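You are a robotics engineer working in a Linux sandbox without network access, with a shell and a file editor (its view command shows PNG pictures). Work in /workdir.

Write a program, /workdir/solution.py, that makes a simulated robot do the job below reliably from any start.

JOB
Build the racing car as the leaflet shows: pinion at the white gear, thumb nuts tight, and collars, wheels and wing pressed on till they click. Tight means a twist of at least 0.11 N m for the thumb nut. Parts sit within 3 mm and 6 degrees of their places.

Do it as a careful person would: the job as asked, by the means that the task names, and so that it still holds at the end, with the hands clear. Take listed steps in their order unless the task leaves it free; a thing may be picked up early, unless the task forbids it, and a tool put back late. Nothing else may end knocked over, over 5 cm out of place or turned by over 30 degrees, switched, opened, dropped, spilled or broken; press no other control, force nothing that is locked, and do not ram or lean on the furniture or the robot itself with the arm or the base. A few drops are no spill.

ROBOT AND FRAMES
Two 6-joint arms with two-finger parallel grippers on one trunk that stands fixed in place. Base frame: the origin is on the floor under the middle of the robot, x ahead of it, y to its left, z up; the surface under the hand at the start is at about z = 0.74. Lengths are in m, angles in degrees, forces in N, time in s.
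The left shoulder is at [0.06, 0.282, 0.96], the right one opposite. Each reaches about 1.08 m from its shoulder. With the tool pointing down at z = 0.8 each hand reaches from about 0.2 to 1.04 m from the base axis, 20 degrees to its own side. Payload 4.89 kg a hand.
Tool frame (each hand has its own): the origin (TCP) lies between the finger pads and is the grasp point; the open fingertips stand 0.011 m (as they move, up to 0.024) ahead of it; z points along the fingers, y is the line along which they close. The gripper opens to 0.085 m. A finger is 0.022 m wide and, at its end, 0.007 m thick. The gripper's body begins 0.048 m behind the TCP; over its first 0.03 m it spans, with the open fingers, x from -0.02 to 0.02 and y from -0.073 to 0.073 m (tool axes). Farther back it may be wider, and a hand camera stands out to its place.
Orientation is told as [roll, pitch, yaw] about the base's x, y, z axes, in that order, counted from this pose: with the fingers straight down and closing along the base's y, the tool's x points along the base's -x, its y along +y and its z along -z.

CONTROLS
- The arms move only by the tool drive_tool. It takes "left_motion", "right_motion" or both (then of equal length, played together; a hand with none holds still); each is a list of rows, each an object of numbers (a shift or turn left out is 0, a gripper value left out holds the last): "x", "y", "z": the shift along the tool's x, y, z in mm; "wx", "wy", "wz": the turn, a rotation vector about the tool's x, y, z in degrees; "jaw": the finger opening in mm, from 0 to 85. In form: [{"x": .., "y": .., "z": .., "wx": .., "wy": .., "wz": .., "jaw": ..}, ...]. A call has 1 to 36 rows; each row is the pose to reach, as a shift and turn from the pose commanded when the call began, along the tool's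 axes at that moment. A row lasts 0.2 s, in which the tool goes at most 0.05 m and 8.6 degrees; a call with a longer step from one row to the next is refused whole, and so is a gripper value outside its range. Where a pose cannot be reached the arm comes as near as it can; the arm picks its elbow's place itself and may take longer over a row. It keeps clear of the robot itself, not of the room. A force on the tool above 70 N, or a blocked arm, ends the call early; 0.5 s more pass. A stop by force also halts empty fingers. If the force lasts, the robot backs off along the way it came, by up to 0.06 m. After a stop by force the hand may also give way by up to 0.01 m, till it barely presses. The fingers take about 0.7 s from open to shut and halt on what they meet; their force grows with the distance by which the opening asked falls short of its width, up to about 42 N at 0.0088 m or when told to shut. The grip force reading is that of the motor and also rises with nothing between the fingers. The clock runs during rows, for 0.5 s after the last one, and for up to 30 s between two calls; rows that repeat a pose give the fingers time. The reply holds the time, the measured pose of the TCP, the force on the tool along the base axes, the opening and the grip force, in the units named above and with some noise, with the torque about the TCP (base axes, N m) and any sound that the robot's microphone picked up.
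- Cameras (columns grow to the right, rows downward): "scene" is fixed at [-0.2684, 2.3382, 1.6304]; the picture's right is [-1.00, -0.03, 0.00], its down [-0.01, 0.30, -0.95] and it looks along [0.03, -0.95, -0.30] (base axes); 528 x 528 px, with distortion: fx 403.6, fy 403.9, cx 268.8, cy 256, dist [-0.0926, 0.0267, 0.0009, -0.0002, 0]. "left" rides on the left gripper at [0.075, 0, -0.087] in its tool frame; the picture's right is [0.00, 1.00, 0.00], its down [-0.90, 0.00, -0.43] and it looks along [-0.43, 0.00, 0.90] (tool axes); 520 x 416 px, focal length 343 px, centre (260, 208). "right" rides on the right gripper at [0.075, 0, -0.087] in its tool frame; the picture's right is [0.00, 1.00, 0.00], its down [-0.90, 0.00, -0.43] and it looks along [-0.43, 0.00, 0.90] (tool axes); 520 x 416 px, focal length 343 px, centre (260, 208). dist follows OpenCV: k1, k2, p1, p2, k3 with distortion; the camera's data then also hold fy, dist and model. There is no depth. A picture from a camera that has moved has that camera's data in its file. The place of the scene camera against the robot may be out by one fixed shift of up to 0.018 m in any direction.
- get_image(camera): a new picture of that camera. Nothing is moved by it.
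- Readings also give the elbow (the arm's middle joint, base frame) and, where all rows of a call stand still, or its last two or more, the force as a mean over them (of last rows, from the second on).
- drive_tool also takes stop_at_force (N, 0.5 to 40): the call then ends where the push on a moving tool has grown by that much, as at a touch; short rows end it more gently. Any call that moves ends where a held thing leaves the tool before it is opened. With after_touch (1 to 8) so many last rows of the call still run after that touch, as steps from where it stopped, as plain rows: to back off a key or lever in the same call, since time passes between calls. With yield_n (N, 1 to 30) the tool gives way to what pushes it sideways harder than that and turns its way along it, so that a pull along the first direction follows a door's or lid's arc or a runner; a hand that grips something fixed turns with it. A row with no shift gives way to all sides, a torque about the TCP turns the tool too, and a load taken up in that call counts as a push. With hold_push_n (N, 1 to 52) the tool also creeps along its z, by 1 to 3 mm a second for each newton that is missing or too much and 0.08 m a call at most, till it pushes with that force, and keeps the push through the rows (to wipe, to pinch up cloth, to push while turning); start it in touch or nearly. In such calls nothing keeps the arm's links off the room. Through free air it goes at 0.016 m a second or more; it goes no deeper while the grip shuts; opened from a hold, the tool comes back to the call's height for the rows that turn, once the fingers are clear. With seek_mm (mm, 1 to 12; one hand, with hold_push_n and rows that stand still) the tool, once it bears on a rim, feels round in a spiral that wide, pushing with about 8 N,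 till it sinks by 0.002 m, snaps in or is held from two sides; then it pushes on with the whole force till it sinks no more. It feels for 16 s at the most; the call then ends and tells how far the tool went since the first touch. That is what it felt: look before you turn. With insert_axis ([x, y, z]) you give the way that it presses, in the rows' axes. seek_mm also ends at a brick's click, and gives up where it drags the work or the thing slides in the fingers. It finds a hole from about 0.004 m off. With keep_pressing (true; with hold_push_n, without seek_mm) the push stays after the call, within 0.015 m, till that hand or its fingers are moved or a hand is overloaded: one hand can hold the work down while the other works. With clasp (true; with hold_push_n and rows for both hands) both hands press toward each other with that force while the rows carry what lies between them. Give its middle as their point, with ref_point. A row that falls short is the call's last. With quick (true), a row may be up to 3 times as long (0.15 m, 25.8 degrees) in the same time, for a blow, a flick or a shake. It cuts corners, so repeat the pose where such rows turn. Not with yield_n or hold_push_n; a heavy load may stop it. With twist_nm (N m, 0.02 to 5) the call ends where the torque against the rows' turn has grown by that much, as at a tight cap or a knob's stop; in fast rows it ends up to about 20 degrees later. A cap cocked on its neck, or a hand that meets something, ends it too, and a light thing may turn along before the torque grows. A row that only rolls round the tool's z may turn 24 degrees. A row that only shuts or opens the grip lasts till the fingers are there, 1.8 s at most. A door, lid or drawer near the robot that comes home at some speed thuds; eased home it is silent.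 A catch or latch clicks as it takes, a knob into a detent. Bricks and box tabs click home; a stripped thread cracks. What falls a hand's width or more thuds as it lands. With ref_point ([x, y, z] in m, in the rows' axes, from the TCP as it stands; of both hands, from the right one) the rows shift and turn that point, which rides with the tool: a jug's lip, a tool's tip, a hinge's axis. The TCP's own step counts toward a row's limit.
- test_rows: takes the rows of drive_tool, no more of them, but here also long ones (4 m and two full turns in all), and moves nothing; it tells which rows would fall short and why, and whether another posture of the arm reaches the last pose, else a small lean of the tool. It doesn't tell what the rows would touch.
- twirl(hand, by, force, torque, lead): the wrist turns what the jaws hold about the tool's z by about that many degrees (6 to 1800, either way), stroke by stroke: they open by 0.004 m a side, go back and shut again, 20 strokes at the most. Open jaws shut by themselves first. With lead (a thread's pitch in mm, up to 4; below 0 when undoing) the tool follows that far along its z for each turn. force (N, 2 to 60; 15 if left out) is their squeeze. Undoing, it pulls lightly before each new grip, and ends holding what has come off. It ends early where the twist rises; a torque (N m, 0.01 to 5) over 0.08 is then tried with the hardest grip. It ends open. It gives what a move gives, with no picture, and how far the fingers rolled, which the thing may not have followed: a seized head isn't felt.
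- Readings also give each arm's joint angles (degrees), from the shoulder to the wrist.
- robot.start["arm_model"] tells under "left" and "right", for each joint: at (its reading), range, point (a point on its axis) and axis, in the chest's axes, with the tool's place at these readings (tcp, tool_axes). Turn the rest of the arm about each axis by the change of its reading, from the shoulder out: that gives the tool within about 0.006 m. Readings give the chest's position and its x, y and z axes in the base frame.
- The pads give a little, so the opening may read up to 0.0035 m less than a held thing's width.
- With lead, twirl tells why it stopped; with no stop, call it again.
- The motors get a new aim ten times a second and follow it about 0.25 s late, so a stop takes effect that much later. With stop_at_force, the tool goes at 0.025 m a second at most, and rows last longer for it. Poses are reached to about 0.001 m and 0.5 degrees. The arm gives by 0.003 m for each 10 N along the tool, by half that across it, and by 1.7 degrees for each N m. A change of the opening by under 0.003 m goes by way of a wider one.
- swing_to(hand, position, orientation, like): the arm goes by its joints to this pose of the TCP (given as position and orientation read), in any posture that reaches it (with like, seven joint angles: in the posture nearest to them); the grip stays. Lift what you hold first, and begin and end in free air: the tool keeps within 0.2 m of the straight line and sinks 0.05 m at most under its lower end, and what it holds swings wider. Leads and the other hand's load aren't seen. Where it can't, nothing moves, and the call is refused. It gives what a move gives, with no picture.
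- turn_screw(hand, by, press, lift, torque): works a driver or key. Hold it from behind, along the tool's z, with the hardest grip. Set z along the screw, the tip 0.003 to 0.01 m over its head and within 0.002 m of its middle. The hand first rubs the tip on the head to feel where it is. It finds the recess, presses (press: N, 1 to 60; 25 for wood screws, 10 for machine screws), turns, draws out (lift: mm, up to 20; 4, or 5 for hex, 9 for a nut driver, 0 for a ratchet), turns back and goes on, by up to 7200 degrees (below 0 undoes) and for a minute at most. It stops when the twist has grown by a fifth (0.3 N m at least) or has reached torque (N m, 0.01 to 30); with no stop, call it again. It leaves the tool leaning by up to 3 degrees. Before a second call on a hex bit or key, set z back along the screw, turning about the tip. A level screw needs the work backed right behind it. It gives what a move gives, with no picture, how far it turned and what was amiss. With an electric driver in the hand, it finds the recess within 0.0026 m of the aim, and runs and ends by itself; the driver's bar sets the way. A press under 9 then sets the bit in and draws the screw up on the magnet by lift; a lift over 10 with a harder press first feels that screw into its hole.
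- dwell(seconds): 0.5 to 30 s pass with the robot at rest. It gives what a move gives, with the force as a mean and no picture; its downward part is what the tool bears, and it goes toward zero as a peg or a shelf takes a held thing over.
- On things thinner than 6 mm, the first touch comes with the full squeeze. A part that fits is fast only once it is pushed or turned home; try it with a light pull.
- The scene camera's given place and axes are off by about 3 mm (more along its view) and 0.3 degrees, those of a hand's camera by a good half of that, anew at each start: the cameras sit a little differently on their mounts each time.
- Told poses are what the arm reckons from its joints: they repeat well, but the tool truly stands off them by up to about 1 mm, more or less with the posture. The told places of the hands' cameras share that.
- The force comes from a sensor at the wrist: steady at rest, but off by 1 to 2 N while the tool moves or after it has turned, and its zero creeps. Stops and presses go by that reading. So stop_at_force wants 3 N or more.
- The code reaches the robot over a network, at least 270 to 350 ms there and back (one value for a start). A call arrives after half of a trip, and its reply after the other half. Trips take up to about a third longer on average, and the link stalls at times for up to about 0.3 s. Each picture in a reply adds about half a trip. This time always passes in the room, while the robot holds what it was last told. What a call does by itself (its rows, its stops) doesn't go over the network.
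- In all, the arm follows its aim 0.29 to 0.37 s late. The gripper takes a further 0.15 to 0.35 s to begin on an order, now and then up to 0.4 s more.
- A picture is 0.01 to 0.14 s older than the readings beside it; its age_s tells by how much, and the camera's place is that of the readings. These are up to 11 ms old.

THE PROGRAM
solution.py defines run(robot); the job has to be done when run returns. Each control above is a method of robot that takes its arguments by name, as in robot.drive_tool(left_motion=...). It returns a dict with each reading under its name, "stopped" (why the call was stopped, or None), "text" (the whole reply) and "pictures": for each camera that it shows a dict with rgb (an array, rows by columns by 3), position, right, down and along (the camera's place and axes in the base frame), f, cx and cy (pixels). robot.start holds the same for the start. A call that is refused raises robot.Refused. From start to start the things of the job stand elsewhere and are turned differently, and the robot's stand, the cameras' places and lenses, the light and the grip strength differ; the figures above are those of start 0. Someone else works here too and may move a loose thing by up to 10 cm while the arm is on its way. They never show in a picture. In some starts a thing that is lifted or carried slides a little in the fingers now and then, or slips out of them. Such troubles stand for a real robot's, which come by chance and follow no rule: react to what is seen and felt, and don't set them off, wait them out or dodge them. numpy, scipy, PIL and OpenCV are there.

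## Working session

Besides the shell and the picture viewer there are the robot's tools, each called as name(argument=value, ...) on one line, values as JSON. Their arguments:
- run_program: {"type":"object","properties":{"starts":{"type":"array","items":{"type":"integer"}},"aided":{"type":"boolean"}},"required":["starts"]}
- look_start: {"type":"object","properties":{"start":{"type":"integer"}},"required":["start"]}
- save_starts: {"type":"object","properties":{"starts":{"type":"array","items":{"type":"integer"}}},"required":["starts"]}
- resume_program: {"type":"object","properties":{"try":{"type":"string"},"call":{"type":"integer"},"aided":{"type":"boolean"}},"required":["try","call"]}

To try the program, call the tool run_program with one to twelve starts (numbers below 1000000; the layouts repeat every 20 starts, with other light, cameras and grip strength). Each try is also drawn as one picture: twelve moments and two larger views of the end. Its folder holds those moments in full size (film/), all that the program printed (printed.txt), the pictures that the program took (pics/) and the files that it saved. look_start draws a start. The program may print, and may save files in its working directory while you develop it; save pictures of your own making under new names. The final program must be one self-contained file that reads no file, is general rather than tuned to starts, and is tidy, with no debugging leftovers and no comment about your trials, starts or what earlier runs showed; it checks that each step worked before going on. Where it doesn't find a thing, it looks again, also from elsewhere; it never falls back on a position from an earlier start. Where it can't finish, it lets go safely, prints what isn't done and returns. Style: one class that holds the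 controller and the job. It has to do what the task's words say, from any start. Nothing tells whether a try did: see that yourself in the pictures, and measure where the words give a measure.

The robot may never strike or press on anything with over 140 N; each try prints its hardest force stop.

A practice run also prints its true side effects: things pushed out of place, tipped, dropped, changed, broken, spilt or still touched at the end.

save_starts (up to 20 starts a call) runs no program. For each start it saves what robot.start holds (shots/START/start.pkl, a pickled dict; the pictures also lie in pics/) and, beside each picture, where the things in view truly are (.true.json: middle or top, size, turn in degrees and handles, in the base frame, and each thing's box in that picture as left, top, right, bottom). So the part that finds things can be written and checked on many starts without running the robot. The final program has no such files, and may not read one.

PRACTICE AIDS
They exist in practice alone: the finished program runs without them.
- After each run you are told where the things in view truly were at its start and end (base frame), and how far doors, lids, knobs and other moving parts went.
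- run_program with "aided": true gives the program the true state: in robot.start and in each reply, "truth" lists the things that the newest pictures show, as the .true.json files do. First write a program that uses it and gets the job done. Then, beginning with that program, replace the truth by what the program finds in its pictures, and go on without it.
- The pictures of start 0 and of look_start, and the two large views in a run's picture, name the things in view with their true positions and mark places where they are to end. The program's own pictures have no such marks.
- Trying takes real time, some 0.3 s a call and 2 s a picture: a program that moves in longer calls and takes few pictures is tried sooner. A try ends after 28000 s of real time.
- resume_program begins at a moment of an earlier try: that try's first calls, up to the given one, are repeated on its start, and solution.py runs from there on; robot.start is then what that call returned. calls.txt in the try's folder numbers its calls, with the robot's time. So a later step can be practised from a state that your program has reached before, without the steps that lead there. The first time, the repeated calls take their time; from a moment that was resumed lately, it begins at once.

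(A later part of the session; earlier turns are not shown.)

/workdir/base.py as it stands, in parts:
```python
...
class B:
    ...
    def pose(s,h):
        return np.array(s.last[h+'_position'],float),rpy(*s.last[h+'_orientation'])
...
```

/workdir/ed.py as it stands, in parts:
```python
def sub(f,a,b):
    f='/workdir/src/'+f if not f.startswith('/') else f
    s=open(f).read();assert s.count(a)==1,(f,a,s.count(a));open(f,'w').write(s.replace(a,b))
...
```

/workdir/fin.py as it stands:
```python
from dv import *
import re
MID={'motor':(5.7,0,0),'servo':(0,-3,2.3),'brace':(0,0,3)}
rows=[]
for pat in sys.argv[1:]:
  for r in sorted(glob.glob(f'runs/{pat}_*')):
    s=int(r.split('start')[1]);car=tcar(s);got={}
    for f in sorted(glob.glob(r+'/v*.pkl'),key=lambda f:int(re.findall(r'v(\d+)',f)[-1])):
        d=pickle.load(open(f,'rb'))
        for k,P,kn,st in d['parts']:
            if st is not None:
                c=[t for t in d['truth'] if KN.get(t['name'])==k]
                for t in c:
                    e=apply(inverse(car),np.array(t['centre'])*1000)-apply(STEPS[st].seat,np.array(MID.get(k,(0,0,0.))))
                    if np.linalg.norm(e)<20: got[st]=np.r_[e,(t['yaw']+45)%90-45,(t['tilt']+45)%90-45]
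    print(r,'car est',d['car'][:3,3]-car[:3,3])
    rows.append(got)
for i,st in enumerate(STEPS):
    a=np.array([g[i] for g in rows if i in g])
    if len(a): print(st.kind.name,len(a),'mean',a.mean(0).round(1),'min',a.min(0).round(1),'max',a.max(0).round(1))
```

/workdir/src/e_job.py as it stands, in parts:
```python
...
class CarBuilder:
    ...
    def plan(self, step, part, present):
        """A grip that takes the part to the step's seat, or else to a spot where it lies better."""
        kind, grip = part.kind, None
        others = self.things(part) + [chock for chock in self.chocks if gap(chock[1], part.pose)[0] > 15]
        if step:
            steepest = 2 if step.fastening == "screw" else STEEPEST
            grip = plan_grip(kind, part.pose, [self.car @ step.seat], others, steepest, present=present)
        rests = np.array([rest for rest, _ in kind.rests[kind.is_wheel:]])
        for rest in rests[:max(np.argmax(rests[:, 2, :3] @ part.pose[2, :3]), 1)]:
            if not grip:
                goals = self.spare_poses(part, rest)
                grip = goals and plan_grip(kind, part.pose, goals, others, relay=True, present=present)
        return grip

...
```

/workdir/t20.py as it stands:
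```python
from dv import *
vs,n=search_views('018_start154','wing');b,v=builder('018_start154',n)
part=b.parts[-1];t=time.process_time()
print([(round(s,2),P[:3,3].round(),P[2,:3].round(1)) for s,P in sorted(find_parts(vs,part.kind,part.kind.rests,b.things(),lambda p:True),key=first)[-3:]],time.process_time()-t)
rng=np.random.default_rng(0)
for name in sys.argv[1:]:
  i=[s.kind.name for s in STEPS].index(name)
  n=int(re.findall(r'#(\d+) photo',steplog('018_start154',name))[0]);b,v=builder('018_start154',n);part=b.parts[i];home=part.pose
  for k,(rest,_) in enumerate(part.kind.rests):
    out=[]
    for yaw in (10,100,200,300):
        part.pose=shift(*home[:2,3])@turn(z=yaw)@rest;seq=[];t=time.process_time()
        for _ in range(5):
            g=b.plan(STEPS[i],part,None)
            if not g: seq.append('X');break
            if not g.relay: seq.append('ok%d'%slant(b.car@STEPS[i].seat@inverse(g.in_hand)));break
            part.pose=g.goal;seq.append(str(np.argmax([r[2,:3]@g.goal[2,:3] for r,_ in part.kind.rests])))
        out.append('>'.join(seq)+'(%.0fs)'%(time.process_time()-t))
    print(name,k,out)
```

```bash
cd /workdir && python - <<'E'
from ed import *
sub('src/e_job.py',"rests[:max(np.argmax(rests[:, 2, :3] @ part.pose[2, :3]), 1)]","rests[:np.argmax(rests[:, 2, :3] @ part.pose[2, :3]) + 1]")
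E
./mk.sh dev_base.py && timeout 550 python t20.py receiver servo
```

```text
[(np.float64(0.36), array([738., 229., 750.]), array([ 0. ,  0.2, -1. ])), (np.float64(0.36), array([738., 231., 750.]), array([ 0. ,  0.2, -1. ])), (np.float64(0.44), array([739., 229., 750.]), array([ 0. ,  0.2, -1. ]))] 6.586587336000001
receiver 0 ['ok14(0s)', 'ok0(0s)', 'ok8(0s)', 'ok8(0s)']
receiver 1 ['X(1s)', 'X(0s)', '0>ok0(0s)', 'X(0s)']
receiver 2 ['0>ok0(0s)', '0>ok0(0s)', 'X(0s)', 'X(0s)']
receiver 3 ['X(0s)', '0>ok0(0s)', '0>ok0(0s)', 'X(0s)']
receiver 4 ['0>ok0(0s)', 'X(1s)', 'X(0s)', '0>ok0(0s)']
receiver 5 ['2>0>ok0(1s)', '2>0>ok0(1s)', '1>0>ok0(1s)', '3>0>ok0(1s)']
servo 0 ['ok0(0s)', 'ok0(0s)', 'ok0(0s)', 'ok0(0s)']
servo 1 ['ok30(0s)', 'ok30(0s)', 'ok30(0s)', 'ok45(0s)']
servo 2 ['ok44(0s)', 'ok44(0s)', 'ok44(0s)', 'ok44(0s)']
servo 3 ['0>ok0(1s)', '0>ok0(0s)', '0>ok0(0s)', '0>ok0(0s)']
servo 4 ['0>ok0(0s)', '0>ok0(0s)', '0>ok0(0s)', '0>ok0(0s)']
servo 5 ['1>0>ok0(1s)', '1>0>ok0(1s)', '1>0>ok0(1s)', '1>0>ok0(1s)']Traceback (most recent call last):
  File "<stdin>", line 2, in <module>
  File "/workdir/ed.py", line 3, in sub
    s=open(f).read();assert s.count(a)==1,(f,a,s.count(a));open(f,'w').write(s.replace(a,b))
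      ~~~~^^^
FileNotFoundError: [Errno 2] No such file or directory: '/workdir/src/src/e_job.py'
```

```bash
cd /workdir && cat ed.py; python - <<'E'
from ed import *
sub('e_job.py',"rests[:max(np.argmax(rests[:, 2, :3] @ part.pose[2, :3]), 1)]","rests[:np.argmax(rests[:, 2, :3] @ part.pose[2, :3]) + 1]")
E
./mk.sh dev_base.py && timeout 550 python t20.py receiver
```

```text
def sub(f,a,b):
    f='/workdir/src/'+f if not f.startswith('/') else f
    s=open(f).read();assert s.count(a)==1,(f,a,s.count(a));open(f,'w').write(s.replace(a,b))
def between_(f,a,b,new):
    f='/workdir/src/'+f if not f.startswith('/') else f
    s=open(f).read();assert s.count(a)==1,(a,s.count(a));i=s.index(a);j=s.index(b,i+1);open(f,'w').write(s[:i]+new+s[j:])
[(np.float64(0.36), array([738., 229., 750.]), array([ 0. ,  0.2, -1. ])), (np.float64(0.36), array([738., 231., 750.]), array([ 0. ,  0.2, -1. ])), (np.float64(0.44), array([739., 229., 750.]), array([ 0. ,  0.2, -1. ]))] 6.331159909
receiver 0 ['ok14(0s)', 'ok0(0s)', 'ok8(0s)', 'ok8(0s)']
receiver 1 ['1>0>ok0(1s)', '1>0>ok0(1s)', '0>ok0(0s)', '1>0>ok0(1s)']
receiver 2 ['0>ok0(0s)', '0>ok0(0s)', '2>0>ok0(1s)', '2>0>ok0(1s)']
receiver 3 ['3>0>ok0(1s)', '0>ok0(0s)', '0>ok0(0s)', '3>0>ok0(1s)']
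receiver 4 ['0>ok0(0s)', '4>0>ok0(1s)', '4>ok29(1s)', '0>ok0(0s)']
receiver 5 ['2>0>ok0(1s)', '2>0>ok0(1s)', '1>0>ok0(1s)', '3>0>ok0(1s)']
```

run_program(starts=[154,163,164,165,168,169,170,173,175,178], aided=true)

```text
start 154: the program ran to its end; ended at 1232 s after 367 calls; force stops 0; side effects: none; picture: runs/021_start154/film.png
truly, at the start (base frame, m): electric motor middle [0.443, 0.054, 0.758], turned 163.0 degrees; steering servo middle [0.671, 0.323, 0.755], turned 77.0 degrees; radio receiver middle [0.869, 0.258, 0.747], turned -142.0 degrees; speed controller middle [0.632, -0.155, 0.75], turned 65.0 degrees; flat battery middle [0.643, -0.24, 0.749], turned -84.0 degrees; battery brace middle [0.562, -0.425, 0.746], turned 88.0 degrees; foam bumper middle [0.601, 0.343, 0.748], turned -103.0 degrees; rear wing middle [0.758, 0.226, 0.753], turned -95.0 degrees; thumb nut middle [0.734, -0.297, 0.745], turned 101.0 degrees; post collar middle [0.587, 0.212, 0.744], turned 53.0 degrees; narrow foam wheel middle [0.442, 0.12, 0.765], turned 146.0 degrees; wide foam wheel middle [0.741, 0.067, 0.765], turned 178.0 degrees; thumb nut middle [0.847, -0.357, 0.745], turned -175.0 degrees; post collar middle [0.501, -0.206, 0.744], turned -99.0 degrees; narrow foam wheel middle [0.501, -0.254, 0.765], turned -17.0 degrees; wide foam wheel middle [0.724, -0.209, 0.765], turned 11.0 degrees
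truly, at the end (base frame, m): electric motor middle [0.706, -0.046, 0.787], turned -90.0 degrees; steering servo middle [0.563, -0.04, 0.783], turned -90.0 degrees; radio receiver middle [0.602, -0.019, 0.775], turned -90.0 degrees; speed controller middle [0.601, -0.06, 0.778], turned -90.0 degrees; flat battery middle [0.652, -0.04, 0.777], turned 90.0 degrees; battery brace middle [0.652, -0.041, 0.792], turned -90.0 degrees; foam bumper middle [0.504, -0.04, 0.775], turned 89.0 degrees; rear wing middle [0.755, -0.041, 0.823], turned -90.0 degrees; thumb nut middle [0.651, -0.095, 0.797], turned -25.0 degrees; narrow foam wheel middle [0.535, 0.029, 0.783], turned 180.0 degrees; wide foam wheel middle [0.73, 0.024, 0.783], turned 180.0 degrees; thumb nut middle [0.652, 0.015, 0.797], turned 69.0 degrees; narrow foam wheel middle [0.534, -0.109, 0.783], turned 0.0 degrees; wide foam wheel middle [0.73, -0.106, 0.783], turned 0.0 degrees; bump stop middle [0.6, -0.498, 0.746], turned -90.0 degrees; threaded collar middle [0.6, -0.56, 0.744], turned -90.0 degrees
controller ok DROP search
narrow ok jam search
The car is built.

start 163: the program ran to its end; ended at 1184 s after 362 calls; force stops 0; side effects: none; picture: runs/021_start163/film.png
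truly, at the start (base frame, m): electric motor middle [0.517, 0.301, 0.758], turned -106.0 degrees; steering servo middle [0.432, 0.155, 0.755], turned -136.0 degrees; radio receiver middle [0.857, 0.263, 0.747], turned 107.0 degrees; speed controller middle [0.404, -0.269, 0.75], turned 9.0 degrees; flat battery middle [0.636, -0.409, 0.749], turned -139.0 degrees; battery brace middle [0.391, -0.176, 0.746], turned 16.0 degrees; foam bumper middle [0.633, 0.349, 0.748], turned -8.0 degrees; rear wing middle [0.766, 0.179, 0.753], turned -92.0 degrees; post collar middle [0.548, 0.188, 0.744], turned -89.0 degrees; narrow foam wheel middle [0.506, 0.095, 0.765], turned -180.0 degrees; wide foam wheel middle [0.7, 0.212, 0.765], turned 172.0 degrees; thumb nut middle [0.709, -0.321, 0.745], turned 24.0 degrees; post collar middle [0.545, -0.241, 0.744], turned -124.0 degrees; narrow foam wheel middle [0.652, -0.232, 0.765], turned -1.0 degrees; wide foam wheel middle [0.73, -0.186, 0.765], turned 7.0 degrees; racing car chassis middle [0.626, -0.04, 0.792], turned -90.0 degrees
truly, at the end (base frame, m): electric motor middle [0.707, -0.046, 0.787], turned -90.0 degrees; radio receiver middle [0.602, -0.019, 0.775], turned -90.0 degrees; speed controller middle [0.602, -0.06, 0.778], turned -91.0 degrees; flat battery middle [0.652, -0.041, 0.777], turned 90.0 degrees; battery brace middle [0.652, -0.04, 0.792], turned -91.0 degrees; foam bumper middle [0.505, -0.04, 0.775], turned -90.0 degrees; rear wing middle [0.755, -0.041, 0.823], turned -90.0 degrees; thumb nut middle [0.653, 0.015, 0.797], turned 51.0 degrees; narrow foam wheel middle [0.536, 0.03, 0.783], turned 180.0 degrees; wide foam wheel middle [0.731, 0.024, 0.783], turned 180.0 degrees; thumb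 nut middle [0.652, -0.095, 0.797], turned -95.0 degrees; wide foam wheel middle [0.731, -0.105, 0.783], turned 0.0 degrees; bump stop middle [0.6, -0.498, 0.746], turned -90.0 degrees; threaded collar middle [0.6, -0.56, 0.744], turned -90.0 degrees; shock body middle [0.624, -0.625, 0.762], turned -90.0 degrees; shock rest middle [0.61, -0.625, 0.752], turned -90.0 degrees
receiver ok jam2
bumper ok jam4
The car is built.

start 164: the program ran to its end; ended at 1152 s after 333 calls; force stops 0; side effects: none; picture: runs/021_start164/film.png
truly, at the start (base frame, m): electric motor middle [0.897, -0.208, 0.758], turned -120.0 degrees; steering servo middle [0.574, -0.085, 0.755], turned -15.0 degrees; radio receiver middle [0.678, 0.023, 0.747], turned 157.0 degrees; speed controller middle [0.643, -0.246, 0.75], turned -129.0 degrees; flat battery middle [0.72, -0.182, 0.749], turned -89.0 degrees; battery brace middle [0.824, -0.418, 0.746], turned -108.0 degrees; foam bumper middle [0.577, 0.179, 0.748], turned 2.0 degrees; rear wing middle [0.923, 0.12, 0.753], turned -90.0 degrees; thumb nut middle [0.892, -0.394, 0.745], turned -103.0 degrees; post collar middle [0.672, 0.118, 0.744], turned 177.0 degrees; narrow foam wheel middle [0.616, 0.072, 0.765], turned -144.0 degrees; wide foam wheel middle [0.865, 0.092, 0.765], turned 174.0 degrees; thumb nut middle [0.975, -0.411, 0.745], turned -127.0 degrees; post collar middle [0.732, -0.413, 0.744], turned -2.0 degrees; narrow foam wheel middle [0.738, -0.288, 0.765], turned -5.0 degrees; wide foam wheel middle [0.876, -0.295, 0.765], turned -16.0 degrees
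truly, at the end (base frame, m): electric motor middle [0.855, -0.095, 0.787], turned -90.0 degrees; steering servo middle [0.713, -0.09, 0.783], turned -90.0 degrees; speed controller middle [0.752, -0.11, 0.778], turned 89.0 degrees; flat battery middle [0.802, -0.09, 0.777], turned 90.0 degrees; battery brace middle [0.802, -0.091, 0.792], turned 90.0 degrees; foam bumper middle [0.653, -0.091, 0.775], turned -90.0 degrees; rear wing middle [0.904, -0.09, 0.823], turned -90.0 degrees; thumb nut middle [0.801, -0.145, 0.797], turned 151.0 degrees; wide foam wheel middle [0.88, -0.025, 0.783], turned 180.0 degrees; thumb nut middle [0.801, -0.035, 0.797], turned -113.0 degrees; narrow foam wheel middle [0.684, -0.16, 0.783], turned 0.0 degrees; wide foam wheel middle [0.88, -0.155, 0.783], turned 0.0 degrees
nut ok relay
wide ok not-seated
The car is built.

start 165: the program ran to its end; ended at 1142 s after 339 calls; force stops 0; side effects: none; picture: runs/021_start165/film.png
truly, at the start (base frame, m): electric motor middle [0.488, 0.164, 0.758], turned 20.0 degrees; steering servo middle [0.54, 0.051, 0.755], turned 137.0 degrees; radio receiver middle [0.993, 0.271, 0.747], turned -121.0 degrees; speed controller middle [0.845, -0.378, 0.75], turned -58.0 degrees; flat battery middle [0.604, -0.318, 0.749], turned 106.0 degrees; battery brace middle [0.815, -0.299, 0.746], turned 174.0 degrees; foam bumper middle [0.614, 0.339, 0.748], turned 168.0 degrees; rear wing middle [0.867, 0.258, 0.753], turned -90.0 degrees; thumb nut middle [0.749, -0.253, 0.745], turned -7.0 degrees; post collar middle [0.669, 0.263, 0.744], turned -120.0 degrees; narrow foam wheel middle [0.712, 0.158, 0.765], turned -177.0 degrees; wide foam wheel middle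 [0.806, 0.197, 0.765], turned 156.0 degrees; thumb nut middle [0.735, -0.105, 0.745], turned -149.0 degrees; narrow foam wheel middle [0.758, -0.168, 0.765], turned 18.0 degrees; wide foam wheel middle [0.676, -0.111, 0.765], turned -36.0 degrees; chock middle [0.676, -0.111, 0.744], turned -126.0 degrees
truly, at the end (base frame, m): electric motor middle [0.806, 0.004, 0.787], turned -90.0 degrees; steering servo middle [0.663, 0.009, 0.783], turned -90.0 degrees; radio receiver middle [0.702, 0.031, 0.775], turned -90.0 degrees; speed controller middle [0.702, -0.011, 0.778], turned 90.0 degrees; flat battery middle [0.752, 0.009, 0.777], turned -90.0 degrees; battery brace middle [0.752, 0.01, 0.792], turned 90.0 degrees; rear wing middle [0.855, 0.009, 0.823], turned -90.0 degrees; thumb nut middle [0.752, 0.065, 0.797], turned -31.0 degrees; wide foam wheel middle [0.831, 0.074, 0.783], turned 180.0 degrees; thumb nut middle [0.752, -0.045, 0.797], turned 169.0 degrees; narrow foam wheel middle [0.635, -0.06, 0.783], turned 0.0 degrees; wide foam wheel middle [0.83, -0.055, 0.783], turned 0.0 degrees; bump stop middle [0.7, -0.448, 0.746], turned -90.0 degrees; threaded collar middle [0.7, -0.51, 0.744], turned -90.0 degrees; shock body middle [0.724, -0.575, 0.762], turned -90.0 degrees
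receiver ok relay
The car is built.

start 168: the program ran to its end; ended at 1161 s after 344 calls; force stops 0; side effects: none; picture: runs/021_start168/film.png
truly, at the start (base frame, m): electric motor middle [0.729, 0.317, 0.758], turned -70.0 degrees; steering servo middle [0.919, 0.303, 0.755], turned 165.0 degrees; radio receiver middle [0.743, 0.112, 0.747], turned 27.0 degrees; speed controller middle [1.005, -0.326, 0.75], turned 0.0 degrees; flat battery middle [0.511, -0.196, 0.749], turned -50.0 degrees; battery brace middle [0.774, -0.348, 0.746], turned -179.0 degrees; foam bumper middle [0.647, 0.102, 0.748], turned -4.0 degrees; rear wing middle [0.835, 0.187, 0.753], turned -64.0 degrees; thumb nut middle [0.865, -0.204, 0.745], turned -123.0 degrees; post collar middle [0.625, 0.261, 0.744], turned -46.0 degrees; narrow foam wheel middle [0.546, 0.069, 0.765], turned 146.0 degrees; wide foam wheel middle [0.799, 0.084, 0.765], turned -177.0 degrees; thumb nut middle [0.91, -0.403, 0.745], turned 47.0 degrees; post collar middle [0.593, -0.226, 0.744], turned -148.0 degrees; narrow foam wheel middle [0.623, -0.151, 0.765], turned -20.0 degrees; wide foam wheel middle [0.848, -0.15, 0.765], turned 5.0 degrees
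truly, at the end (base frame, m): electric motor middle [0.806, -0.046, 0.787], turned -90.0 degrees; speed controller middle [0.702, -0.06, 0.778], turned -90.0 degrees; flat battery middle [0.753, -0.04, 0.777], turned 90.0 degrees; battery brace middle [0.753, -0.041, 0.792], turned 90.0 degrees; foam bumper middle [0.604, -0.04, 0.775], turned -90.0 degrees; rear wing middle [0.855, -0.041, 0.823], turned -90.0 degrees; thumb nut middle [0.752, -0.095, 0.797], turned 93.0 degrees; narrow foam wheel middle [0.636, 0.03, 0.783], turned 180.0 degrees; wide foam wheel middle [0.831, 0.024, 0.783], turned 180.0 degrees; thumb nut middle [0.752, 0.015, 0.797], turned -70.0 degrees; narrow foam wheel middle [0.635, -0.109, 0.783], turned 0.0 degrees; wide foam wheel middle [0.83, -0.106, 0.783], turned 0.0 degrees; bump stop middle [0.7, -0.498, 0.746], turned -90.0 degrees; threaded collar middle [0.7, -0.56, 0.744], turned -90.0 degrees
controller ok relay
The car is built.

start 169: the program ran to its end; ended at 1189 s after 343 calls; force stops 0; side effects: none; picture: runs/021_start169/film.png
truly, at the start (base frame, m): electric motor middle [0.462, 0.072, 0.758], turned 78.0 degrees; steering servo middle [0.686, 0.016, 0.755], turned -8.0 degrees; radio receiver middle [0.601, 0.183, 0.747], turned -164.0 degrees; speed controller middle [0.607, -0.351, 0.75], turned 178.0 degrees; flat battery middle [0.384, -0.155, 0.749], turned 128.0 degrees; battery brace middle [0.529, -0.471, 0.746], turned -21.0 degrees; foam bumper middle [0.589, 0.281, 0.748], turned -89.0 degrees; rear wing middle [0.744, 0.185, 0.753], turned -4.0 degrees; thumb nut middle [0.733, -0.307, 0.745], turned -170.0 degrees; post collar middle [0.487, 0.178, 0.744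], turned 134.0 degrees; narrow foam wheel middle [0.548, 0.067, 0.765], turned -179.0 degrees; wide foam wheel middle [0.702, 0.087, 0.765], turned -167.0 degrees; thumb nut middle [0.683, -0.27, 0.745], turned 51.0 degrees; narrow foam wheel middle [0.519, -0.235, 0.765], turned 22.0 degrees; wide foam wheel middle [0.672, -0.329, 0.765], turned 36.0 degrees; chock middle [0.672, -0.329, 0.744], turned -54.0 degrees
truly, at the end (base frame, m): electric motor middle [0.705, -0.096, 0.787], turned -90.0 degrees; radio receiver middle [0.601, -0.07, 0.775], turned -90.0 degrees; speed controller middle [0.602, -0.111, 0.778], turned 90.0 degrees; flat battery middle [0.652, -0.091, 0.777], turned -90.0 degrees; battery brace middle [0.652, -0.091, 0.792], turned -90.0 degrees; rear wing middle [0.755, -0.09, 0.823], turned -90.0 degrees; thumb nut middle [0.651, -0.036, 0.797], turned 135.0 degrees; wide foam wheel middle [0.73, -0.026, 0.783], turned -180.0 degrees; thumb nut middle [0.652, -0.146, 0.797], turned -56.0 degrees; narrow foam wheel middle [0.535, -0.16, 0.783], turned 0.0 degrees; wide foam wheel middle [0.73, -0.155, 0.783], turned 0.0 degrees; bump stop middle [0.6, -0.548, 0.746], turned -90.0 degrees; threaded collar middle [0.6, -0.61, 0.744], turned -90.0 degrees; chock middle [0.519, -0.235, 0.744], turned -68.0 degrees; shock body middle [0.624, -0.675, 0.762], turned -90.0 degrees; spring cup middle [0.67, -0.548, 0.746], turned -90.0 degrees
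servo ok pick-failed gone search
The car is built.

start 170: the program ran to its end; ended at 1133 s after 349 calls; force stops 0; side effects: none; picture: runs/021_start170/film.png
truly, at the start (base frame, m): electric motor middle [0.607, 0.329, 0.758], turned -77.0 degrees; steering servo middle [0.449, 0.106, 0.755], turned 167.0 degrees; flat battery middle [0.817, -0.417, 0.749], turned 101.0 degrees; battery brace middle [0.65, -0.402, 0.746], turned 54.0 degrees; foam bumper middle [0.751, 0.293, 0.748], turned 156.0 degrees; rear wing middle [0.722, 0.176, 0.753], turned -100.0 degrees; thumb nut middle [0.567, -0.221, 0.745], turned 58.0 degrees; narrow foam wheel middle [0.599, 0.071, 0.765], turned 157.0 degrees; wide foam wheel middle [0.678, 0.067, 0.765], turned 159.0 degrees; thumb nut middle [0.753, -0.224, 0.745], turned -87.0 degrees; post collar middle [0.503, -0.348, 0.744], turned 66.0 degrees; narrow foam wheel middle [0.512, -0.202, 0.765], turned -4.0 degrees; wide foam wheel middle [0.584, -0.165, 0.765], turned -21.0 degrees; chock middle [0.584, -0.165, 0.744], turned -111.0 degrees; chock middle [0.512, -0.202, 0.744], turned -94.0 degrees; racing car chassis middle [0.626, -0.04, 0.792], turned -90.0 degrees
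truly, at the end (base frame, m): electric motor middle [0.705, -0.046, 0.787], turned -90.0 degrees; radio receiver middle [0.601, -0.02, 0.775], turned -90.0 degrees; speed controller middle [0.601, -0.061, 0.778], turned 90.0 degrees; flat battery middle [0.652, -0.041, 0.777], turned 90.0 degrees; battery brace middle [0.652, -0.041, 0.792], turned -90.0 degrees; foam bumper middle [0.503, -0.041, 0.775], turned 91.0 degrees; rear wing middle [0.755, -0.04, 0.823], turned -90.0 degrees; thumb nut middle [0.652, -0.095, 0.797], turned -45.0 degrees; narrow foam wheel middle [0.534, 0.029, 0.783], turned -180.0 degrees; wide foam wheel middle [0.73, 0.025, 0.783], turned -180.0 degrees; thumb nut middle [0.651, 0.015, 0.797], turned -149.0 degrees; narrow foam wheel middle [0.535, -0.11, 0.783], turned 0.0 degrees; wide foam wheel middle [0.73, -0.105, 0.783], turned 0.0 degrees; bump stop middle [0.6, -0.498, 0.746], turned -90.0 degrees; threaded collar middle [0.6, -0.56, 0.744], turned -90.0 degrees; shock body middle [0.624, -0.625, 0.762], turned -90.0 degrees
motor ok pick-failed gone search
bumper ok jam2
The car is built.

start 173: the program ran to its end; ended at 1122 s after 326 calls; force stops 0; side effects: none; picture: runs/021_start173/film.png
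truly, at the start (base frame, m): electric motor middle [0.414, 0.272, 0.758], turned -92.0 degrees; steering servo middle [0.605, 0.202, 0.755], turned -94.0 degrees; radio receiver middle [0.407, 0.346, 0.747], turned -66.0 degrees; speed controller middle [0.589, -0.057, 0.75], turned 106.0 degrees; flat battery middle [0.462, -0.237, 0.749], turned -156.0 degrees; battery brace middle [0.744, -0.02, 0.746], turned -89.0 degrees; foam bumper middle [0.626, 0.37, 0.748], turned -87.0 degrees; rear wing middle [0.768, 0.277, 0.753], turned -92.0 degrees; thumb nut middle [0.769, -0.239, 0.745], turned -54.0 degrees; post collar middle [0.531, 0.32, 0.744], turned 63.0 degrees; narrow foam wheel middle [0.523, 0.266, 0.765], turned 141.0 degrees; wide foam wheel middle [0.719, 0.176, 0.765], turned 175.0 degrees; thumb nut middle [0.801, -0.186, 0.745], turned 85.0 degrees; post collar middle [0.649, -0.245, 0.744], turned -92.0 degrees; narrow foam wheel middle [0.521, -0.076, 0.765], turned -31.0 degrees; wide foam wheel middle [0.658, -0.145, 0.765], turned 10.0 degrees
truly, at the end (base frame, m): electric motor middle [0.706, 0.055, 0.787], turned -89.0 degrees; steering servo middle [0.563, 0.059, 0.783], turned -89.0 degrees; radio receiver middle [0.601, 0.08, 0.775], turned -90.0 degrees; speed controller middle [0.602, 0.039, 0.778], turned 90.0 degrees; flat battery middle [0.652, 0.06, 0.777], turned -90.0 degrees; battery brace middle [0.652, 0.059, 0.792], turned 90.0 degrees; foam bumper middle [0.503, 0.06, 0.775], turned 90.0 degrees; rear wing middle [0.754, 0.06, 0.823], turned -90.0 degrees; thumb nut middle [0.651, 0.114, 0.797], turned -121.0 degrees; narrow foam wheel middle [0.534, 0.129, 0.783], turned -180.0 degrees; wide foam wheel middle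 [0.73, 0.124, 0.783], turned -180.0 degrees; thumb nut middle [0.652, 0.004, 0.797], turned 44.0 degrees; narrow foam wheel middle [0.535, -0.01, 0.783], turned 0.0 degrees; wide foam wheel middle [0.73, -0.005, 0.783], turned 0.0 degrees; shock body middle [0.624, -0.525, 0.762], turned -90.0 degrees; threaded collar middle [0.6, -0.46, 0.744], turned -90.0 degrees
wide ok jam
The car is built.

start 175: the program ran to its end; ended at 1173 s after 356 calls; force stops 0; side effects: none; picture: runs/021_start175/film.png
truly, at the start (base frame, m): electric motor middle [0.423, 0.168, 0.758], turned 176.0 degrees; steering servo middle [0.967, 0.409, 0.755], turned 75.0 degrees; radio receiver middle [0.57, 0.256, 0.747], turned 79.0 degrees; speed controller middle [0.524, 0.056, 0.75], turned 97.0 degrees; flat battery middle [0.463, -0.033, 0.749], turned 13.0 degrees; battery brace middle [0.892, -0.244, 0.746], turned -2.0 degrees; foam bumper middle [0.613, 0.123, 0.748], turned -120.0 degrees; rear wing middle [0.811, 0.3, 0.753], turned -98.0 degrees; thumb nut middle [0.744, -0.22, 0.745], turned 98.0 degrees; narrow foam wheel middle [0.626, 0.261, 0.765], turned 176.0 degrees; wide foam wheel middle [0.799, 0.199, 0.765], turned -164.0 degrees; thumb nut middle [0.86, -0.11, 0.745], turned -106.0 degrees; post collar middle [0.679, -0.096, 0.744], turned -110.0 degrees; narrow foam wheel middle [0.641, -0.167, 0.765], turned 32.0 degrees; wide foam wheel middle [0.781, -0.127, 0.765], turned 28.0 degrees; chock middle [0.626, 0.261, 0.744], turned -94.0 degrees
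truly, at the end (base frame, m): electric motor middle [0.806, 0.055, 0.787], turned -90.0 degrees; steering servo middle [0.663, 0.06, 0.783], turned -90.0 degrees; radio receiver middle [0.702, 0.08, 0.775], turned -90.0 degrees; speed controller middle [0.702, 0.039, 0.778], turned 90.0 degrees; flat battery middle [0.752, 0.059, 0.777], turned -90.0 degrees; battery brace middle [0.752, 0.059, 0.792], turned 90.0 degrees; rear wing middle [0.855, 0.06, 0.823], turned -90.0 degrees; thumb nut middle [0.752, 0.115, 0.797], turned -23.0 degrees; narrow foam wheel middle [0.635, 0.129, 0.783], turned -180.0 degrees; wide foam wheel middle [0.83, 0.124, 0.783], turned -180.0 degrees; thumb nut middle [0.752, 0.005, 0.797], turned 124.0 degrees; wide foam wheel middle [0.83, -0.005, 0.783], turned 0.0 degrees; shock body middle [0.724, -0.525, 0.762], turned -90.0 degrees; threaded collar middle [0.7, -0.46, 0.744], turned -90.0 degrees; chock middle [0.627, 0.261, 0.744], turned -94.0 degrees; bump stop middle [0.7, -0.398, 0.746], turned -90.0 degrees
brace ok DROP search
bumper ok relay
The car is built.

start 178: the program ran to its end; ended at 1160 s after 339 calls; force stops 0; side effects: none; picture: runs/021_start178/film.png
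truly, at the start (base frame, m): electric motor middle [0.575, 0.231, 0.758], turned -133.0 degrees; steering servo middle [0.652, 0.235, 0.755], turned 66.0 degrees; radio receiver middle [0.833, 0.261, 0.747], turned 132.0 degrees; speed controller middle [0.743, -0.147, 0.75], turned 144.0 degrees; flat battery middle [0.649, -0.353, 0.749], turned -58.0 degrees; battery brace middle [0.501, -0.23, 0.746], turned -116.0 degrees; foam bumper middle [0.743, 0.282, 0.748], turned -39.0 degrees; rear wing middle [0.801, 0.133, 0.753], turned -76.0 degrees; thumb nut middle [0.858, -0.395, 0.745], turned 7.0 degrees; narrow foam wheel middle [0.529, 0.066, 0.765], turned 174.0 degrees; wide foam wheel middle [0.636, 0.081, 0.765], turned -149.0 degrees; thumb nut middle [0.879, -0.298, 0.745], turned 166.0 degrees; post collar middle [0.582, -0.278, 0.744], turned 93.0 degrees; narrow foam wheel middle [0.632, -0.201, 0.765], turned -7.0 degrees; wide foam wheel middle [0.75, -0.262, 0.765], turned 6.0 degrees; chock middle [0.632, -0.201, 0.744], turned -97.0 degrees
truly, at the end (base frame, m): electric motor middle [0.756, -0.046, 0.787], turned -90.0 degrees; steering servo middle [0.612, -0.04, 0.783], turned -90.0 degrees; radio receiver middle [0.651, -0.019, 0.775], turned -90.0 degrees; speed controller middle [0.651, -0.06, 0.778], turned 90.0 degrees; flat battery middle [0.702, -0.04, 0.777], turned -90.0 degrees; battery brace middle [0.702, -0.041, 0.792], turned 90.0 degrees; rear wing middle [0.805, -0.041, 0.823], turned -90.0 degrees; thumb nut middle [0.702, 0.015, 0.797], turned -113.0 degrees; wide foam wheel middle [0.78, 0.024, 0.783], turned 180.0 degrees; thumb nut middle [0.701, -0.095, 0.797], turned 35.0 degrees; narrow foam wheel middle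 [0.584, -0.109, 0.783], turned 0.0 degrees; wide foam wheel middle [0.78, -0.105, 0.783], turned 0.0 degrees; bump stop middle [0.65, -0.498, 0.746], turned -90.0 degrees; threaded collar middle [0.65, -0.56, 0.744], turned -90.0 degrees; shock body middle [0.674, -0.625, 0.762], turned -90.0 degrees; shock rest middle [0.66, -0.625, 0.752], turned -90.0 degrees
nut ok relay
The car is built.
```

```bash
cd /workdir && cp -r src src_021 && python fin.py 021 2>&1 | tail -17; cat st.sh; ./st.sh 021_start154 narrow 1 all | cut -c1-220 | head -70
```

```text
runs/021_start175 car est [-0.27 -0.37 -0.75]
runs/021_start178 car est [-0.99 -0.53  0.04]
motor 10 mean [ 0.  -0.2  0.1  0.1  0. ] min [ -0.7  -1.    0.1   0.  -22. ] max [ 0.3  1.   0.1  1.  22. ]
controller 10 mean [ 0.2 -0.3  0.3 -0.2  0. ] min [-0.3 -1.   0.3 -1.   0. ] max [0.7 0.  0.3 0.  0. ]
receiver 10 mean [ 0.2 -0.5 -0.  -0.1  0. ] min [-0.2 -1.  -0.  -1.   0. ] max [ 0.8  0.  -0.   0.   0. ]
servo 10 mean [ 0.4 -0.2 -0.   0.1  0. ] min [-0. -1. -0.  0.  0.] max [ 1.  0. -0.  1.  0.]
battery 10 mean [0.5 0.1 0.3 0.  0. ] min [0.  0.  0.3 0.  0. ] max [1.  1.  0.3 0.  0. ]
brace 10 mean [ 0.8  0.1  0.8 -0.1  0. ] min [ 0.   0.   0.8 -1.   0. ] max [1.  1.  0.8 0.  0. ]
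nut 10 mean [ 0.2 -0.3  1.3  3.5  0. ] min [  0.   -1.    1.3 -45.    0. ] max [ 1.   0.   1.3 44.   0. ]
nut 10 mean [  0.2  -0.3   1.3 -18.5   0. ] min [  0.   -1.    1.3 -45.    0. ] max [ 1.   1.   1.3 31.   0. ]
bumper 10 mean [ 0.5 -0.4 -0.1  0.1  0. ] min [-0.  -1.  -0.1 -1.   0. ] max [ 1.   1.  -0.1  1.   0. ]
collar 10 mean [ 0.7 -0.1  0.3 10.   0. ] min [ -0.   -1.    0.3 -44.    0. ] max [ 2.   0.   0.3 43.   0. ]
collar 10 mean [ 0.8 -0.1  0.3  2.9  0. ] min [ -0.   -1.    0.3 -37.    0. ] max [ 2.   0.   0.3 44.   0. ]
narrow 10 mean [ 0.1 -0.3  0.3  0.   0. ] min [-0.5 -1.   0.3  0.   0. ] max [0.5 0.  0.3 0.  0. ]
narrow 10 mean [ 0.4 -0.3  0.3  0.1  0. ] min [-0.5 -1.   0.3  0.   0. ] max [1.5 1.  0.3 1.  0. ]
wide 10 mean [ 0.2 -0.9  0.3  0.   0. ] min [ 0.  -1.   0.3  0.   0. ] max [1.  0.  0.3 0.  0. ]
wide 10 mean [ 0.8 -0.7  0.3  0.   0. ] min [ 0.  -1.   0.3  0.   0. ] max [1.  0.  0.3 0.  0. ]
#!/bin/sh
# st.sh run step-name occurrence [all]
awk -v n="$2" -v k="$3" '/^==/{f=0} $0=="== "n{c++; if(c==k)f=1} f' /workdir/runs/$1/log.txt | sed "s/, 'stopped in row.*//" | if [ -z "$4" ]; then grep -v '^     #'; else cat; fi | cut -c1-200
== narrow
     #248 t=956.9 drive l 14  p=[-510.2 -244.8  271.1] F=[-1.  -1.6 -0.3] w=85.3 
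     #249 t=961.3 drive r 17  p=[ 213.9 -124.4   76.9] F=[ 1.3 -1.4 -1.6] w=85.3 
     #250 photo right
   refine True [-0.1 -1.1  0.  -0.   0.  -0.1] 0.85 true-est [-0.2 -0.2  0.1] yaw -17.0/-107.0 tilt 90
   grip right cost 4.0 w 44 slant 0 relay False cam [-1.  0. -0.] [ 0.   0.  14.2]
     #251 t=964.7 drive r 2  p=[ 214.1 -124.4   76.9] F=[ 1.3 -1.6 -1.7] w=58.3 
     #252 t=966.3 drive r 3  p=[ 214.1 -126.    56.3] F=[ 1.3 -1.1 -1.6] w=58.3 
     #253 t=969.2 drive r 10 [8] p=[ 214.  -125.5   11.7] F=[ 0.  -0.2 -0.3] w=58.3 
     #254 t=971.7 drive r 2  p=[ 214.  -125.5   11.8] F=[ 0.2 -0.4 -0.1] w=43.6 
     #255 t=973.9 drive r 6 [14] p=[ 213.4 -125.4   33.5] F=[ 0.1 -0.1 -0.7] w=43.6 
     #256 t=977.4 drive r 12  p=[ 91.8 -90.4  39.3] F=[-0.2  0.   0. ] w=43.6 
     #257 photo right
   find_in_hand [ 0.4 -0.  -0.1] [-0.  -0.2  0. ] 0.82
     #258 t=979.9 drive r 4 [8] p=[ 91.9 -90.9  28.9] F=[-0.2 -0.3 -0.3] w=43.6 
   push at [-0.1  0.2 -0. ] true-est [ 0.2 -0.6 10.8] yaw 0.0/-89.9 tilt 90
     #259 t=982.5 drive r 3 [8] p=[ 86.6 -86.9  40.3] F=[-0.1 -1.6 20.8] w=0.0 {'stopped': 'touch row 3 '
   pushed False off [16.7  3.9 11.1]
  !! jam
     #260 t=984.7 drive r 2  p=[ 86.7 -87.7  40.3] F=[ 0.4 -0.2 -0.4] w=49.3 
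     #261 t=986.9 drive r 6 [10] p=[ 86.8 -89.5  57. ] F=[-0.1  0.8  0.2] w=49.3 
     #262 t=988.7 drive r 4  p=[ 87.4 -88.5 105.7] F=[0.1 0.3 0.2] w=49.3 
     #263 t=993.8 drive r 20  p=[ 154.5 -169.4  235.7] F=[-1.1  1.6  1.3] w=85.3 
     #264 photo right
     #265 t=996.9 drive r 8  p=[ 430.1 -247.5  272.9] F=[-0.5  1.6  1. ] w=85.3 
     #266 t=1000.7 drive l 14  p=[ -19.7 -105.8  236. ] F=[ 0.1  0.9 -0.6] w=85.3 
     #267 photo left
     #268 t=1005.0 drive l 14  p=[-510.3 -245.8  272.4] F=[-0.7 -2.  -0.2] w=85.3 
     #269 t=1009.8 drive r 19  p=[179.1 -33.3 235.5] F=[-1.6  2.8  2. ] w=85.3 
     #270 photo right
     #271 t=1015.1 drive r 19  p=[ 429.4 -247.7  271.7] F=[-0.4  1.5  1.3] w=85.3 
     #272 t=1018.7 drive l 13  p=[ -46.3 -242.4  152.5] F=[-0.7  0.6  1.9] w=85.3 
     #273 photo left
  !! search
   found [ 84.7 -86.3  -5.6   0.    0.   -0.4] true-est [-0.4 -0.4  0.1] yaw 0.0/-90.3 tilt 90
     #274 t=1023.5 drive l 13  p=[-510.8 -245.4  272.9] F=[-0.9 -2.3  0.5] w=85.3 
     #275 t=1027.3 drive r 14  p=[ 84.6 -85.   74.2] F=[0.1 0.3 0. ] w=85.3 
     #276 photo right
   refine True [ 0.5  0.   0.  -0.   0.   0.2] 0.79 true-est [-0.4  0.2  0.1] yaw 0.0/-90.1 tilt 90
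   grip right cost 4.4 w 44 slant 0 relay False cam [-1.  0. -0.] [ 0.   0.  14.2]
     #277 t=1030.8 drive r 2  p=[ 84.8 -84.8  74.2] F=[-0.3  0.3  0.3] w=58.3 
     #278 t=1032.3 drive r 3  p=[ 85.3 -85.9  53.7] F=[-0.1  0.9  0.8] w=58.3 
     #279 t=1035.5 drive r 11 [8] p=[ 85.2 -86.7   8.9] F=[ 0.3  0.2 -0.4] w=58.3 
     #280 t=1038.1 drive r 2  p=[ 85.3 -86.7   8.8] F=[-0.1  0.3 -0.7] w=43.9 
     #281 t=1040.3 drive r 6 [14] p=[ 85.3 -86.8  30.1] F=[-0.1 -0.7 -1.1] w=43.9 
     #282 t=1042.7 drive r 7  p=[ 91.5 -90.9  39.5] F=[ 0.  -0.5  0. ] w=43.9 
     #283 photo right
   find_in_hand [ 0.3 -0.  -0.6] [0.  0.1 0.1] 0.78
     #284 t=1045.2 drive r 4 [8] p=[ 91.6 -90.9  29.3] F=[-0.4  0.2 -0.1] w=43.9 
   push at [-0.1  0.1  0.1] true-est [ 0.2  0.3 10.1] yaw 0.0/-89.9 tilt 90
     #285 t=1046.8 drive r 3 [8] p=[ 86.3 -91.1  29.2] F=[-0.1 -0.8  0.1] w=43.9 
     #286 t=1051.8 drive r 20 [7.199999999999999] p=[ 70.2 -90.9  29.3] F=[-0.7 -1.3 -0.1] w=43.9 
     #287 t=1053.3 drive r 3 [12] p=[ 69.2 -91.1  28.9] F=[-4.2 -4.1  2.8] w=43.9 {'heard': 'snap'}
   pushed True off [-0.5 -0.2 -0.1]
     #288 t=1055.4 drive r 2  p=[ 68.8 -91.1  29.2] F=[ 0.   0.1 -0.3] w=49.3 
     #289 t=1057.8 drive r 7 [10] p=[ 68.6 -90.8  53.3] F=[ 0.3  0.  -0.6] w=49.3 
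     #290 t=1059.4 drive r 3  p=[ 68.5 -90.7  94.1] F=[ 0.   0.1 -0.4] w=49.3 
     #291 photo right
   sits True [-0.3 -0.   0.3 -0.   0.2 -0.1] 0.80 true-est [0.3 0.5 0.5] yaw 0.0/-89.9 tilt 90
```

```bash
cd /workdir && grep -n "!!" runs/021_start154/log.txt runs/021_start164/log.txt runs/021_start163/log.txt; grep -n "^==" runs/021_start154/log.txt | tr '\n' ' '
```

```text
runs/021_start154/log.txt:53:  !! DROP
runs/021_start154/log.txt:68:  !! search
runs/021_start154/log.txt:353:  !! jam
runs/021_start154/log.txt:368:  !! search
runs/021_start164/log.txt:197:  !! relay
runs/021_start164/log.txt:403:  !! not-seated
runs/021_start163/log.txt:89:  !! jam
runs/021_start163/log.txt:98:  !! jam
runs/021_start163/log.txt:280:  !! jam
runs/021_start163/log.txt:290:  !! jam
runs/021_start163/log.txt:301:  !! jam
runs/021_start163/log.txt:311:  !! jam
20:== motor 43:== controller 92:== receiver 116:== servo 139:== battery 163:== brace 186:== nut 227:== nut 263:== bumper 287:== collar 311:== collar 335:== narrow 394:== narrow 422:== wide 447:== wide 473:== wing 
```

```bash
cd /workdir && sed -n 378,415p runs/021_start164/log.txt | sed "s/, 'stopped in row.*//" | cut -c1-200; ./st.sh 021_start163 bumper 1 all | cut -c1-170 | sed -n 10,75p
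```

```text
     #275 t=1019.5 drive r 3  p=[203.8 100.   57.3] F=[-4.4 -6.3  3.2] w=58.5 
     #276 t=1022.8 drive r 11 [8] p=[204.  100.8  11.7] F=[ 0.9 -0.1  0.3] w=58.5 
     #277 t=1025.5 drive r 2  p=[204.  100.8  11.6] F=[ 1.  -0.1  0. ] w=43.7 
     #278 t=1027.7 drive r 6 [14] p=[204.  100.8  34.3] F=[-0.5 -0.6 -0.8] w=43.7 
     #279 t=1031.0 drive r 11  p=[ 87.2 105.4  38.9] F=[ 0.3  0.4 -0.3] w=43.7 
     #280 photo right
   find_in_hand [ 0.7  0.  -0.3] [0.  0.1 0. ] 0.83
     #281 t=1033.4 drive r 4 [8] p=[ 87.6 105.6  28.8] F=[-1.3  0.1 -0.4] w=43.7 
   push at [ 0.1  0.3 -0. ] true-est [-0.2 -0.2  9.6] yaw 0.0/-89.9 tilt 90
     #282 t=1035.0 drive r 3 [8] p=[ 82.  104.3  28.8] F=[ 0.4 -0.1  0.4] w=43.7 
     #283 t=1038.6 drive r 19 [7.199999999999999] p=[ 75.9 106.   28.9] F=[-0.2 -1.4  0.5] w=43.7 {'stopped': 'touch row 14'
     #284 t=1041.1 drive r 12 [12] p=[ 75.6 106.1  29.2] F=[ 0.3 -1.3  0.2] w=43.7 {'stopped': 'touch row 9 '
     #285 t=1043.5 drive r 11 [12] p=[ 75.4 106.1  29.4] F=[-0.7 -0.9  0.6] w=43.7 {'stopped': 'touch row 8 '
     #286 t=1045.9 drive r 11 [12] p=[ 75.  106.   29.7] F=[ 0.  -1.2  0.8] w=43.7 {'stopped': 'touch row 8 '
     #287 t=1048.9 drive r 10 [12] p=[ 66.  105.9  29.4] F=[-0.6 -3.3  4.4] w=43.7 
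     #288 t=1050.6 drive r 3 [12] p=[ 64.5 105.8  29.6] F=[ 0.6  0.  -0.1] w=43.7 
     #289 t=1051.9 drive r 2 [12] p=[ 64.6 105.8  29.6] F=[-0.3 -0.1  0.3] w=43.7 
     #290 t=1053.5 drive r 3 [12] p=[ 63.3 105.9  30.6] F=[-0.3 -1.5 -0.5] w=43.7 
     #291 t=1055.1 drive r 3 [12] p=[ 62.4 106.   30.4] F=[-0.7 -2.2  1.4] w=43.7 {'heard': 'snap'}
   pushed True off [-3.3  0.6  1.9]
     #292 t=1056.7 drive r 2  p=[ 61.6 105.8  30.3] F=[ 0.1  0.2 -0.4] w=48.8 
     #293 t=1059.1 drive r 7 [10] p=[ 61.5 106.2  55. ] F=[0.1 0.7 0.2] w=48.8 
     #294 t=1060.7 drive r 3  p=[ 62.2 105.5  95. ] F=[-1.3  0.6  0.3] w=48.8 
     #295 photo right
   sits False [-2.9  0.5  1.1 -0.1  0.1  0.6] 0.75 true-est [0.4 2.8 0.9] yaw 1.0/-90.0 tilt 90
  !! not-seated
     #296 t=1065.8 drive r 17  p=[ 94.4  24.6 195.6] F=[ 2.2  3.2 -2.5] w=85.1 
     #297 photo right
     #298 t=1068.7 drive r 7  p=[ 64.9 -60.1 129.1] F=[ 2.1  3.5 -1.2] w=85.1 
     #299 photo right
   sits True [-0.4  0.   0.9  0.  -0.4  0.3] 0.75 true-est [0.4 2.8 0.9] yaw 1.0/-90.0 tilt 90
== wide
     #300 t=1073.0 drive r 13  p=[ 379.2 -396.1  272.4] F=[ 0.7  3.3 -1.7] w=85.1 
     #301 t=1077.3 drive l 16  p=[-186.2   68.1   73.6] F=[-3.2  0.8  2.2] w=85.1 
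     #302 photo left
   refine True [-0.9 -0.8 -0.  -0.   0.  -0.7] 0.79 true-est [-0.5 -0.1  0.1] yaw 174.0/83.9 tilt 90
   grip left cost 10.0 w 44 slant 15 relay False cam [-1. -0. -0.] [ 0.  -0.  14.2]
     #303 t=1080.7 drive l 2  p=[-186.6   68.4   73.9] F=[-3.4  1.1  2.2] w=58.5 
     #195 t=814.0 drive l 2  p=[-388.9    6.7    0.5] F=[-0.3 -0.2  0.5] w=28.1 
     #196 t=816.2 drive l 6 [14] p=[-389.     6.5   21.1] F=[ 0.1  0.6 -1.2] w=28.1 
     #197 t=821.9 drive l 23  p=[   0.3 -121.6   82.9] F=[ 1.9  1.5 -3.5] w=28.1 
     #198 photo left
   find_in_hand [-0.   0.1 -0. ] [ 0.  -0.4  0.1] 0.69
     #199 t=824.3 drive l 3 [8] p=[   0.2 -122.4   74.2] F=[-0.2 -0.6 -0.3] w=28.1 
   push at [-0.4 -0.2 -0. ] true-est [ 1.8 -0.7  9.7] yaw -90.0/-90.2 tilt 0
     #200 t=825.9 drive l 3 [8] p=[   0.2 -122.2   69.5] F=[-0.1  0.8  0. ] w=28.1 
     #201 t=828.1 drive l 35 [3] p=[  -0.3 -122.1   65.3] F=[-0.5  0.6  1. ] w=28.1 {'stopped': 'touch row 7 '
     #202 t=829.8 drive l 30 [3] p=[  -0.6 -122.3   64.9] F=[1.3 0.2 1.5] w=28.1 {'stopped': 'touch row 4 '
     #203 t=831.8 drive l 30 [3] p=[  -0.6 -122.7   64.6] F=[1.5 0.1 2.5] w=28.1 {'stopped': 'touch row 6 '
     #204 t=833.2 drive l 29 [3] p=[  -0.6 -122.4   65.1] F=[ 1.3 -0.5  1.7] w=28.1 {'stopped': 'touch row 3 '
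   pushed False off [-0.6 -0.1 36.9]
  !! jam
     #205 t=834.8 drive l 3 [20] p=[  -0.4 -122.    73.3] F=[-0.1  0.  -0.2] w=28.1 
     #206 photo left
   find_in_hand [ 0. -0. -0.] [ 0.  -0.1  0. ] 0.67
   push at [ 0.2 -0.2 -0. ] true-est [ 1.3 -0.3  0.6] yaw -90.0/-89.9 tilt 1
     #207 t=837.0 drive l 2 [8] p=[   0.4 -121.9   68.8] F=[0.  0.  0.9] w=28.1 
     #208 t=839.9 drive l 35 [3] p=[   0.8 -121.6   65. ] F=[0.9 0.  1.7] w=28.1 {'stopped': 'touch row 10'
     #209 t=841.8 drive l 30 [3] p=[   0.9 -122.2   64. ] F=[ 0.9 -0.5  1.1] w=28.1 {'stopped': 'touch row 5 '
     #210 t=843.2 drive l 29 [3] p=[   1.2 -121.8   64.4] F=[1.5 0.1 2.1] w=28.1 {'stopped': 'touch row 3 '
   pushed False off [ 0.6  0.4 36.3]
  !! jam
     #211 t=844.8 drive l 3 [20] p=[   0.9 -121.9   72.8] F=[-0.2  0.   0.3] w=28.1 
     #212 photo left
   find_in_hand [0. 0. 0.] [ 0. -0. -0.] 0.70
   push at [-0.3 -0.2 -0. ] true-est [0.3 0.1 1.1] yaw -90.0/-89.8 tilt 0
     #213 t=847.0 drive l 2 [8] p=[   0.3 -121.8   69.3] F=[0.1 0.5 0.3] w=28.1 
     #214 t=849.7 drive l 35 [3] p=[   0.1 -122.7   65.4] F=[1.1 0.1 1.7] w=28.1 {'stopped': 'touch row 9 '
     #215 t=851.3 drive l 30 [3] p=[  -0.3 -122.4   65.3] F=[0.8 0.3 2.2] w=28.1 {'stopped': 'touch row 4 '
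     #216 t=853.1 drive l 30 [3] p=[  -0.1 -122.3   64.9] F=[ 0.4 -0.2  2.2] w=28.1 {'stopped': 'touch row 5 '
     #217 t=854.7 drive l 30 [3] p=[   0.5 -121.6   65.1] F=[ 0.4 -0.1  1.1] w=28.1 {'stopped': 'touch row 4 '
   pushed False off [ 0.3  0.6 37. ]
  !! jam
     #218 t=856.3 drive l 3 [20] p=[  -0.7 -122.9   73.8] F=[-0.3 -0.1 -0.7] w=28.1 
     #219 photo left
   find_in_hand [-0.  0.  0.] [ 0. -0. -0.] 0.68
   push at [-0.  -0.3  0. ] true-est [ 1.2 -0.6  1.2] yaw -90.0/-89.9 tilt 1
     #220 t=858.9 drive l 3 [8] p=[   0.5 -121.5   68.8] F=[ 0.4 -0.2  0.4] w=28.1 
     #221 t=861.6 drive l 35 [3] p=[   0.6 -122.8   65.4] F=[ 0.  -0.3  1.4] w=28.1 {'stopped': 'touch row 10'
     #222 t=863.5 drive l 30 [3] p=[   0.6 -123.1   64. ] F=[ 1.2 -0.1  1.9] w=28.1 {'stopped': 'touch row 5 '
     #223 t=865.2 drive l 29 [3] p=[   0.9 -122.7   65.2] F=[0.9 0.3 1.9] w=28.1 {'stopped': 'touch row 4 '
   pushed False off [ 0.5 -0.3 36.9]
  !! jam
     #224 t=866.9 drive l 3 [20] p=[   0.1 -121.7   73.4] F=[-0.3  0.1 -0.5] w=28.1 
     #225 photo left
   find_in_hand [ 0. -0.  0.] [ 0. -0.  0.] 0.70
   push at [-1.2  0.4  0.1] true-est [1.3 0.2 0.6] yaw -90.0/-89.9 tilt 1
     #226 t=869.1 drive l 2 [8] p=[  -1.  -121.3   69.2] F=[ 0.3 -0.2  0.2] w=28.1 
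     #227 t=871.8 drive l 35 [3] p=[  -0.1 -122.3   64.6] F=[-0.1  0.4  0.9] w=28.1 {'stopped': 'touch row 10'
     #228 t=878.7 drive l 29 [3] p=[  -0.4 -122.3   28. ] F=[-1.   0.1  2. ] w=28.1 {'stopped': 'touch row 29'
   pushed True off [ 0.4 -0.6 -0.3]
     #229 t=880.2 drive l 2  p=[  -0.4 -122.3   28. ] F=[-0.6  0.1  1. ] w=33.3 
     #230 t=882.4 drive l 6 [10] p=[  -0.3 -122.4   52.5] F=[ 0.4 -0.3 -1.4] w=33.3 
     #231 t=884.0 drive l 3  p=[  -0.6 -122.8   93. ] F=[ 0.4  0.4 -1. ] w=33.3 
     #232 photo left
   sits True [-0.2 -0.6 -0.3  0.1  0.2  0. ] 0.59 true-est [ 0.5  0.6 -0.2] yaw -90.0/-89.9 tilt 0
```

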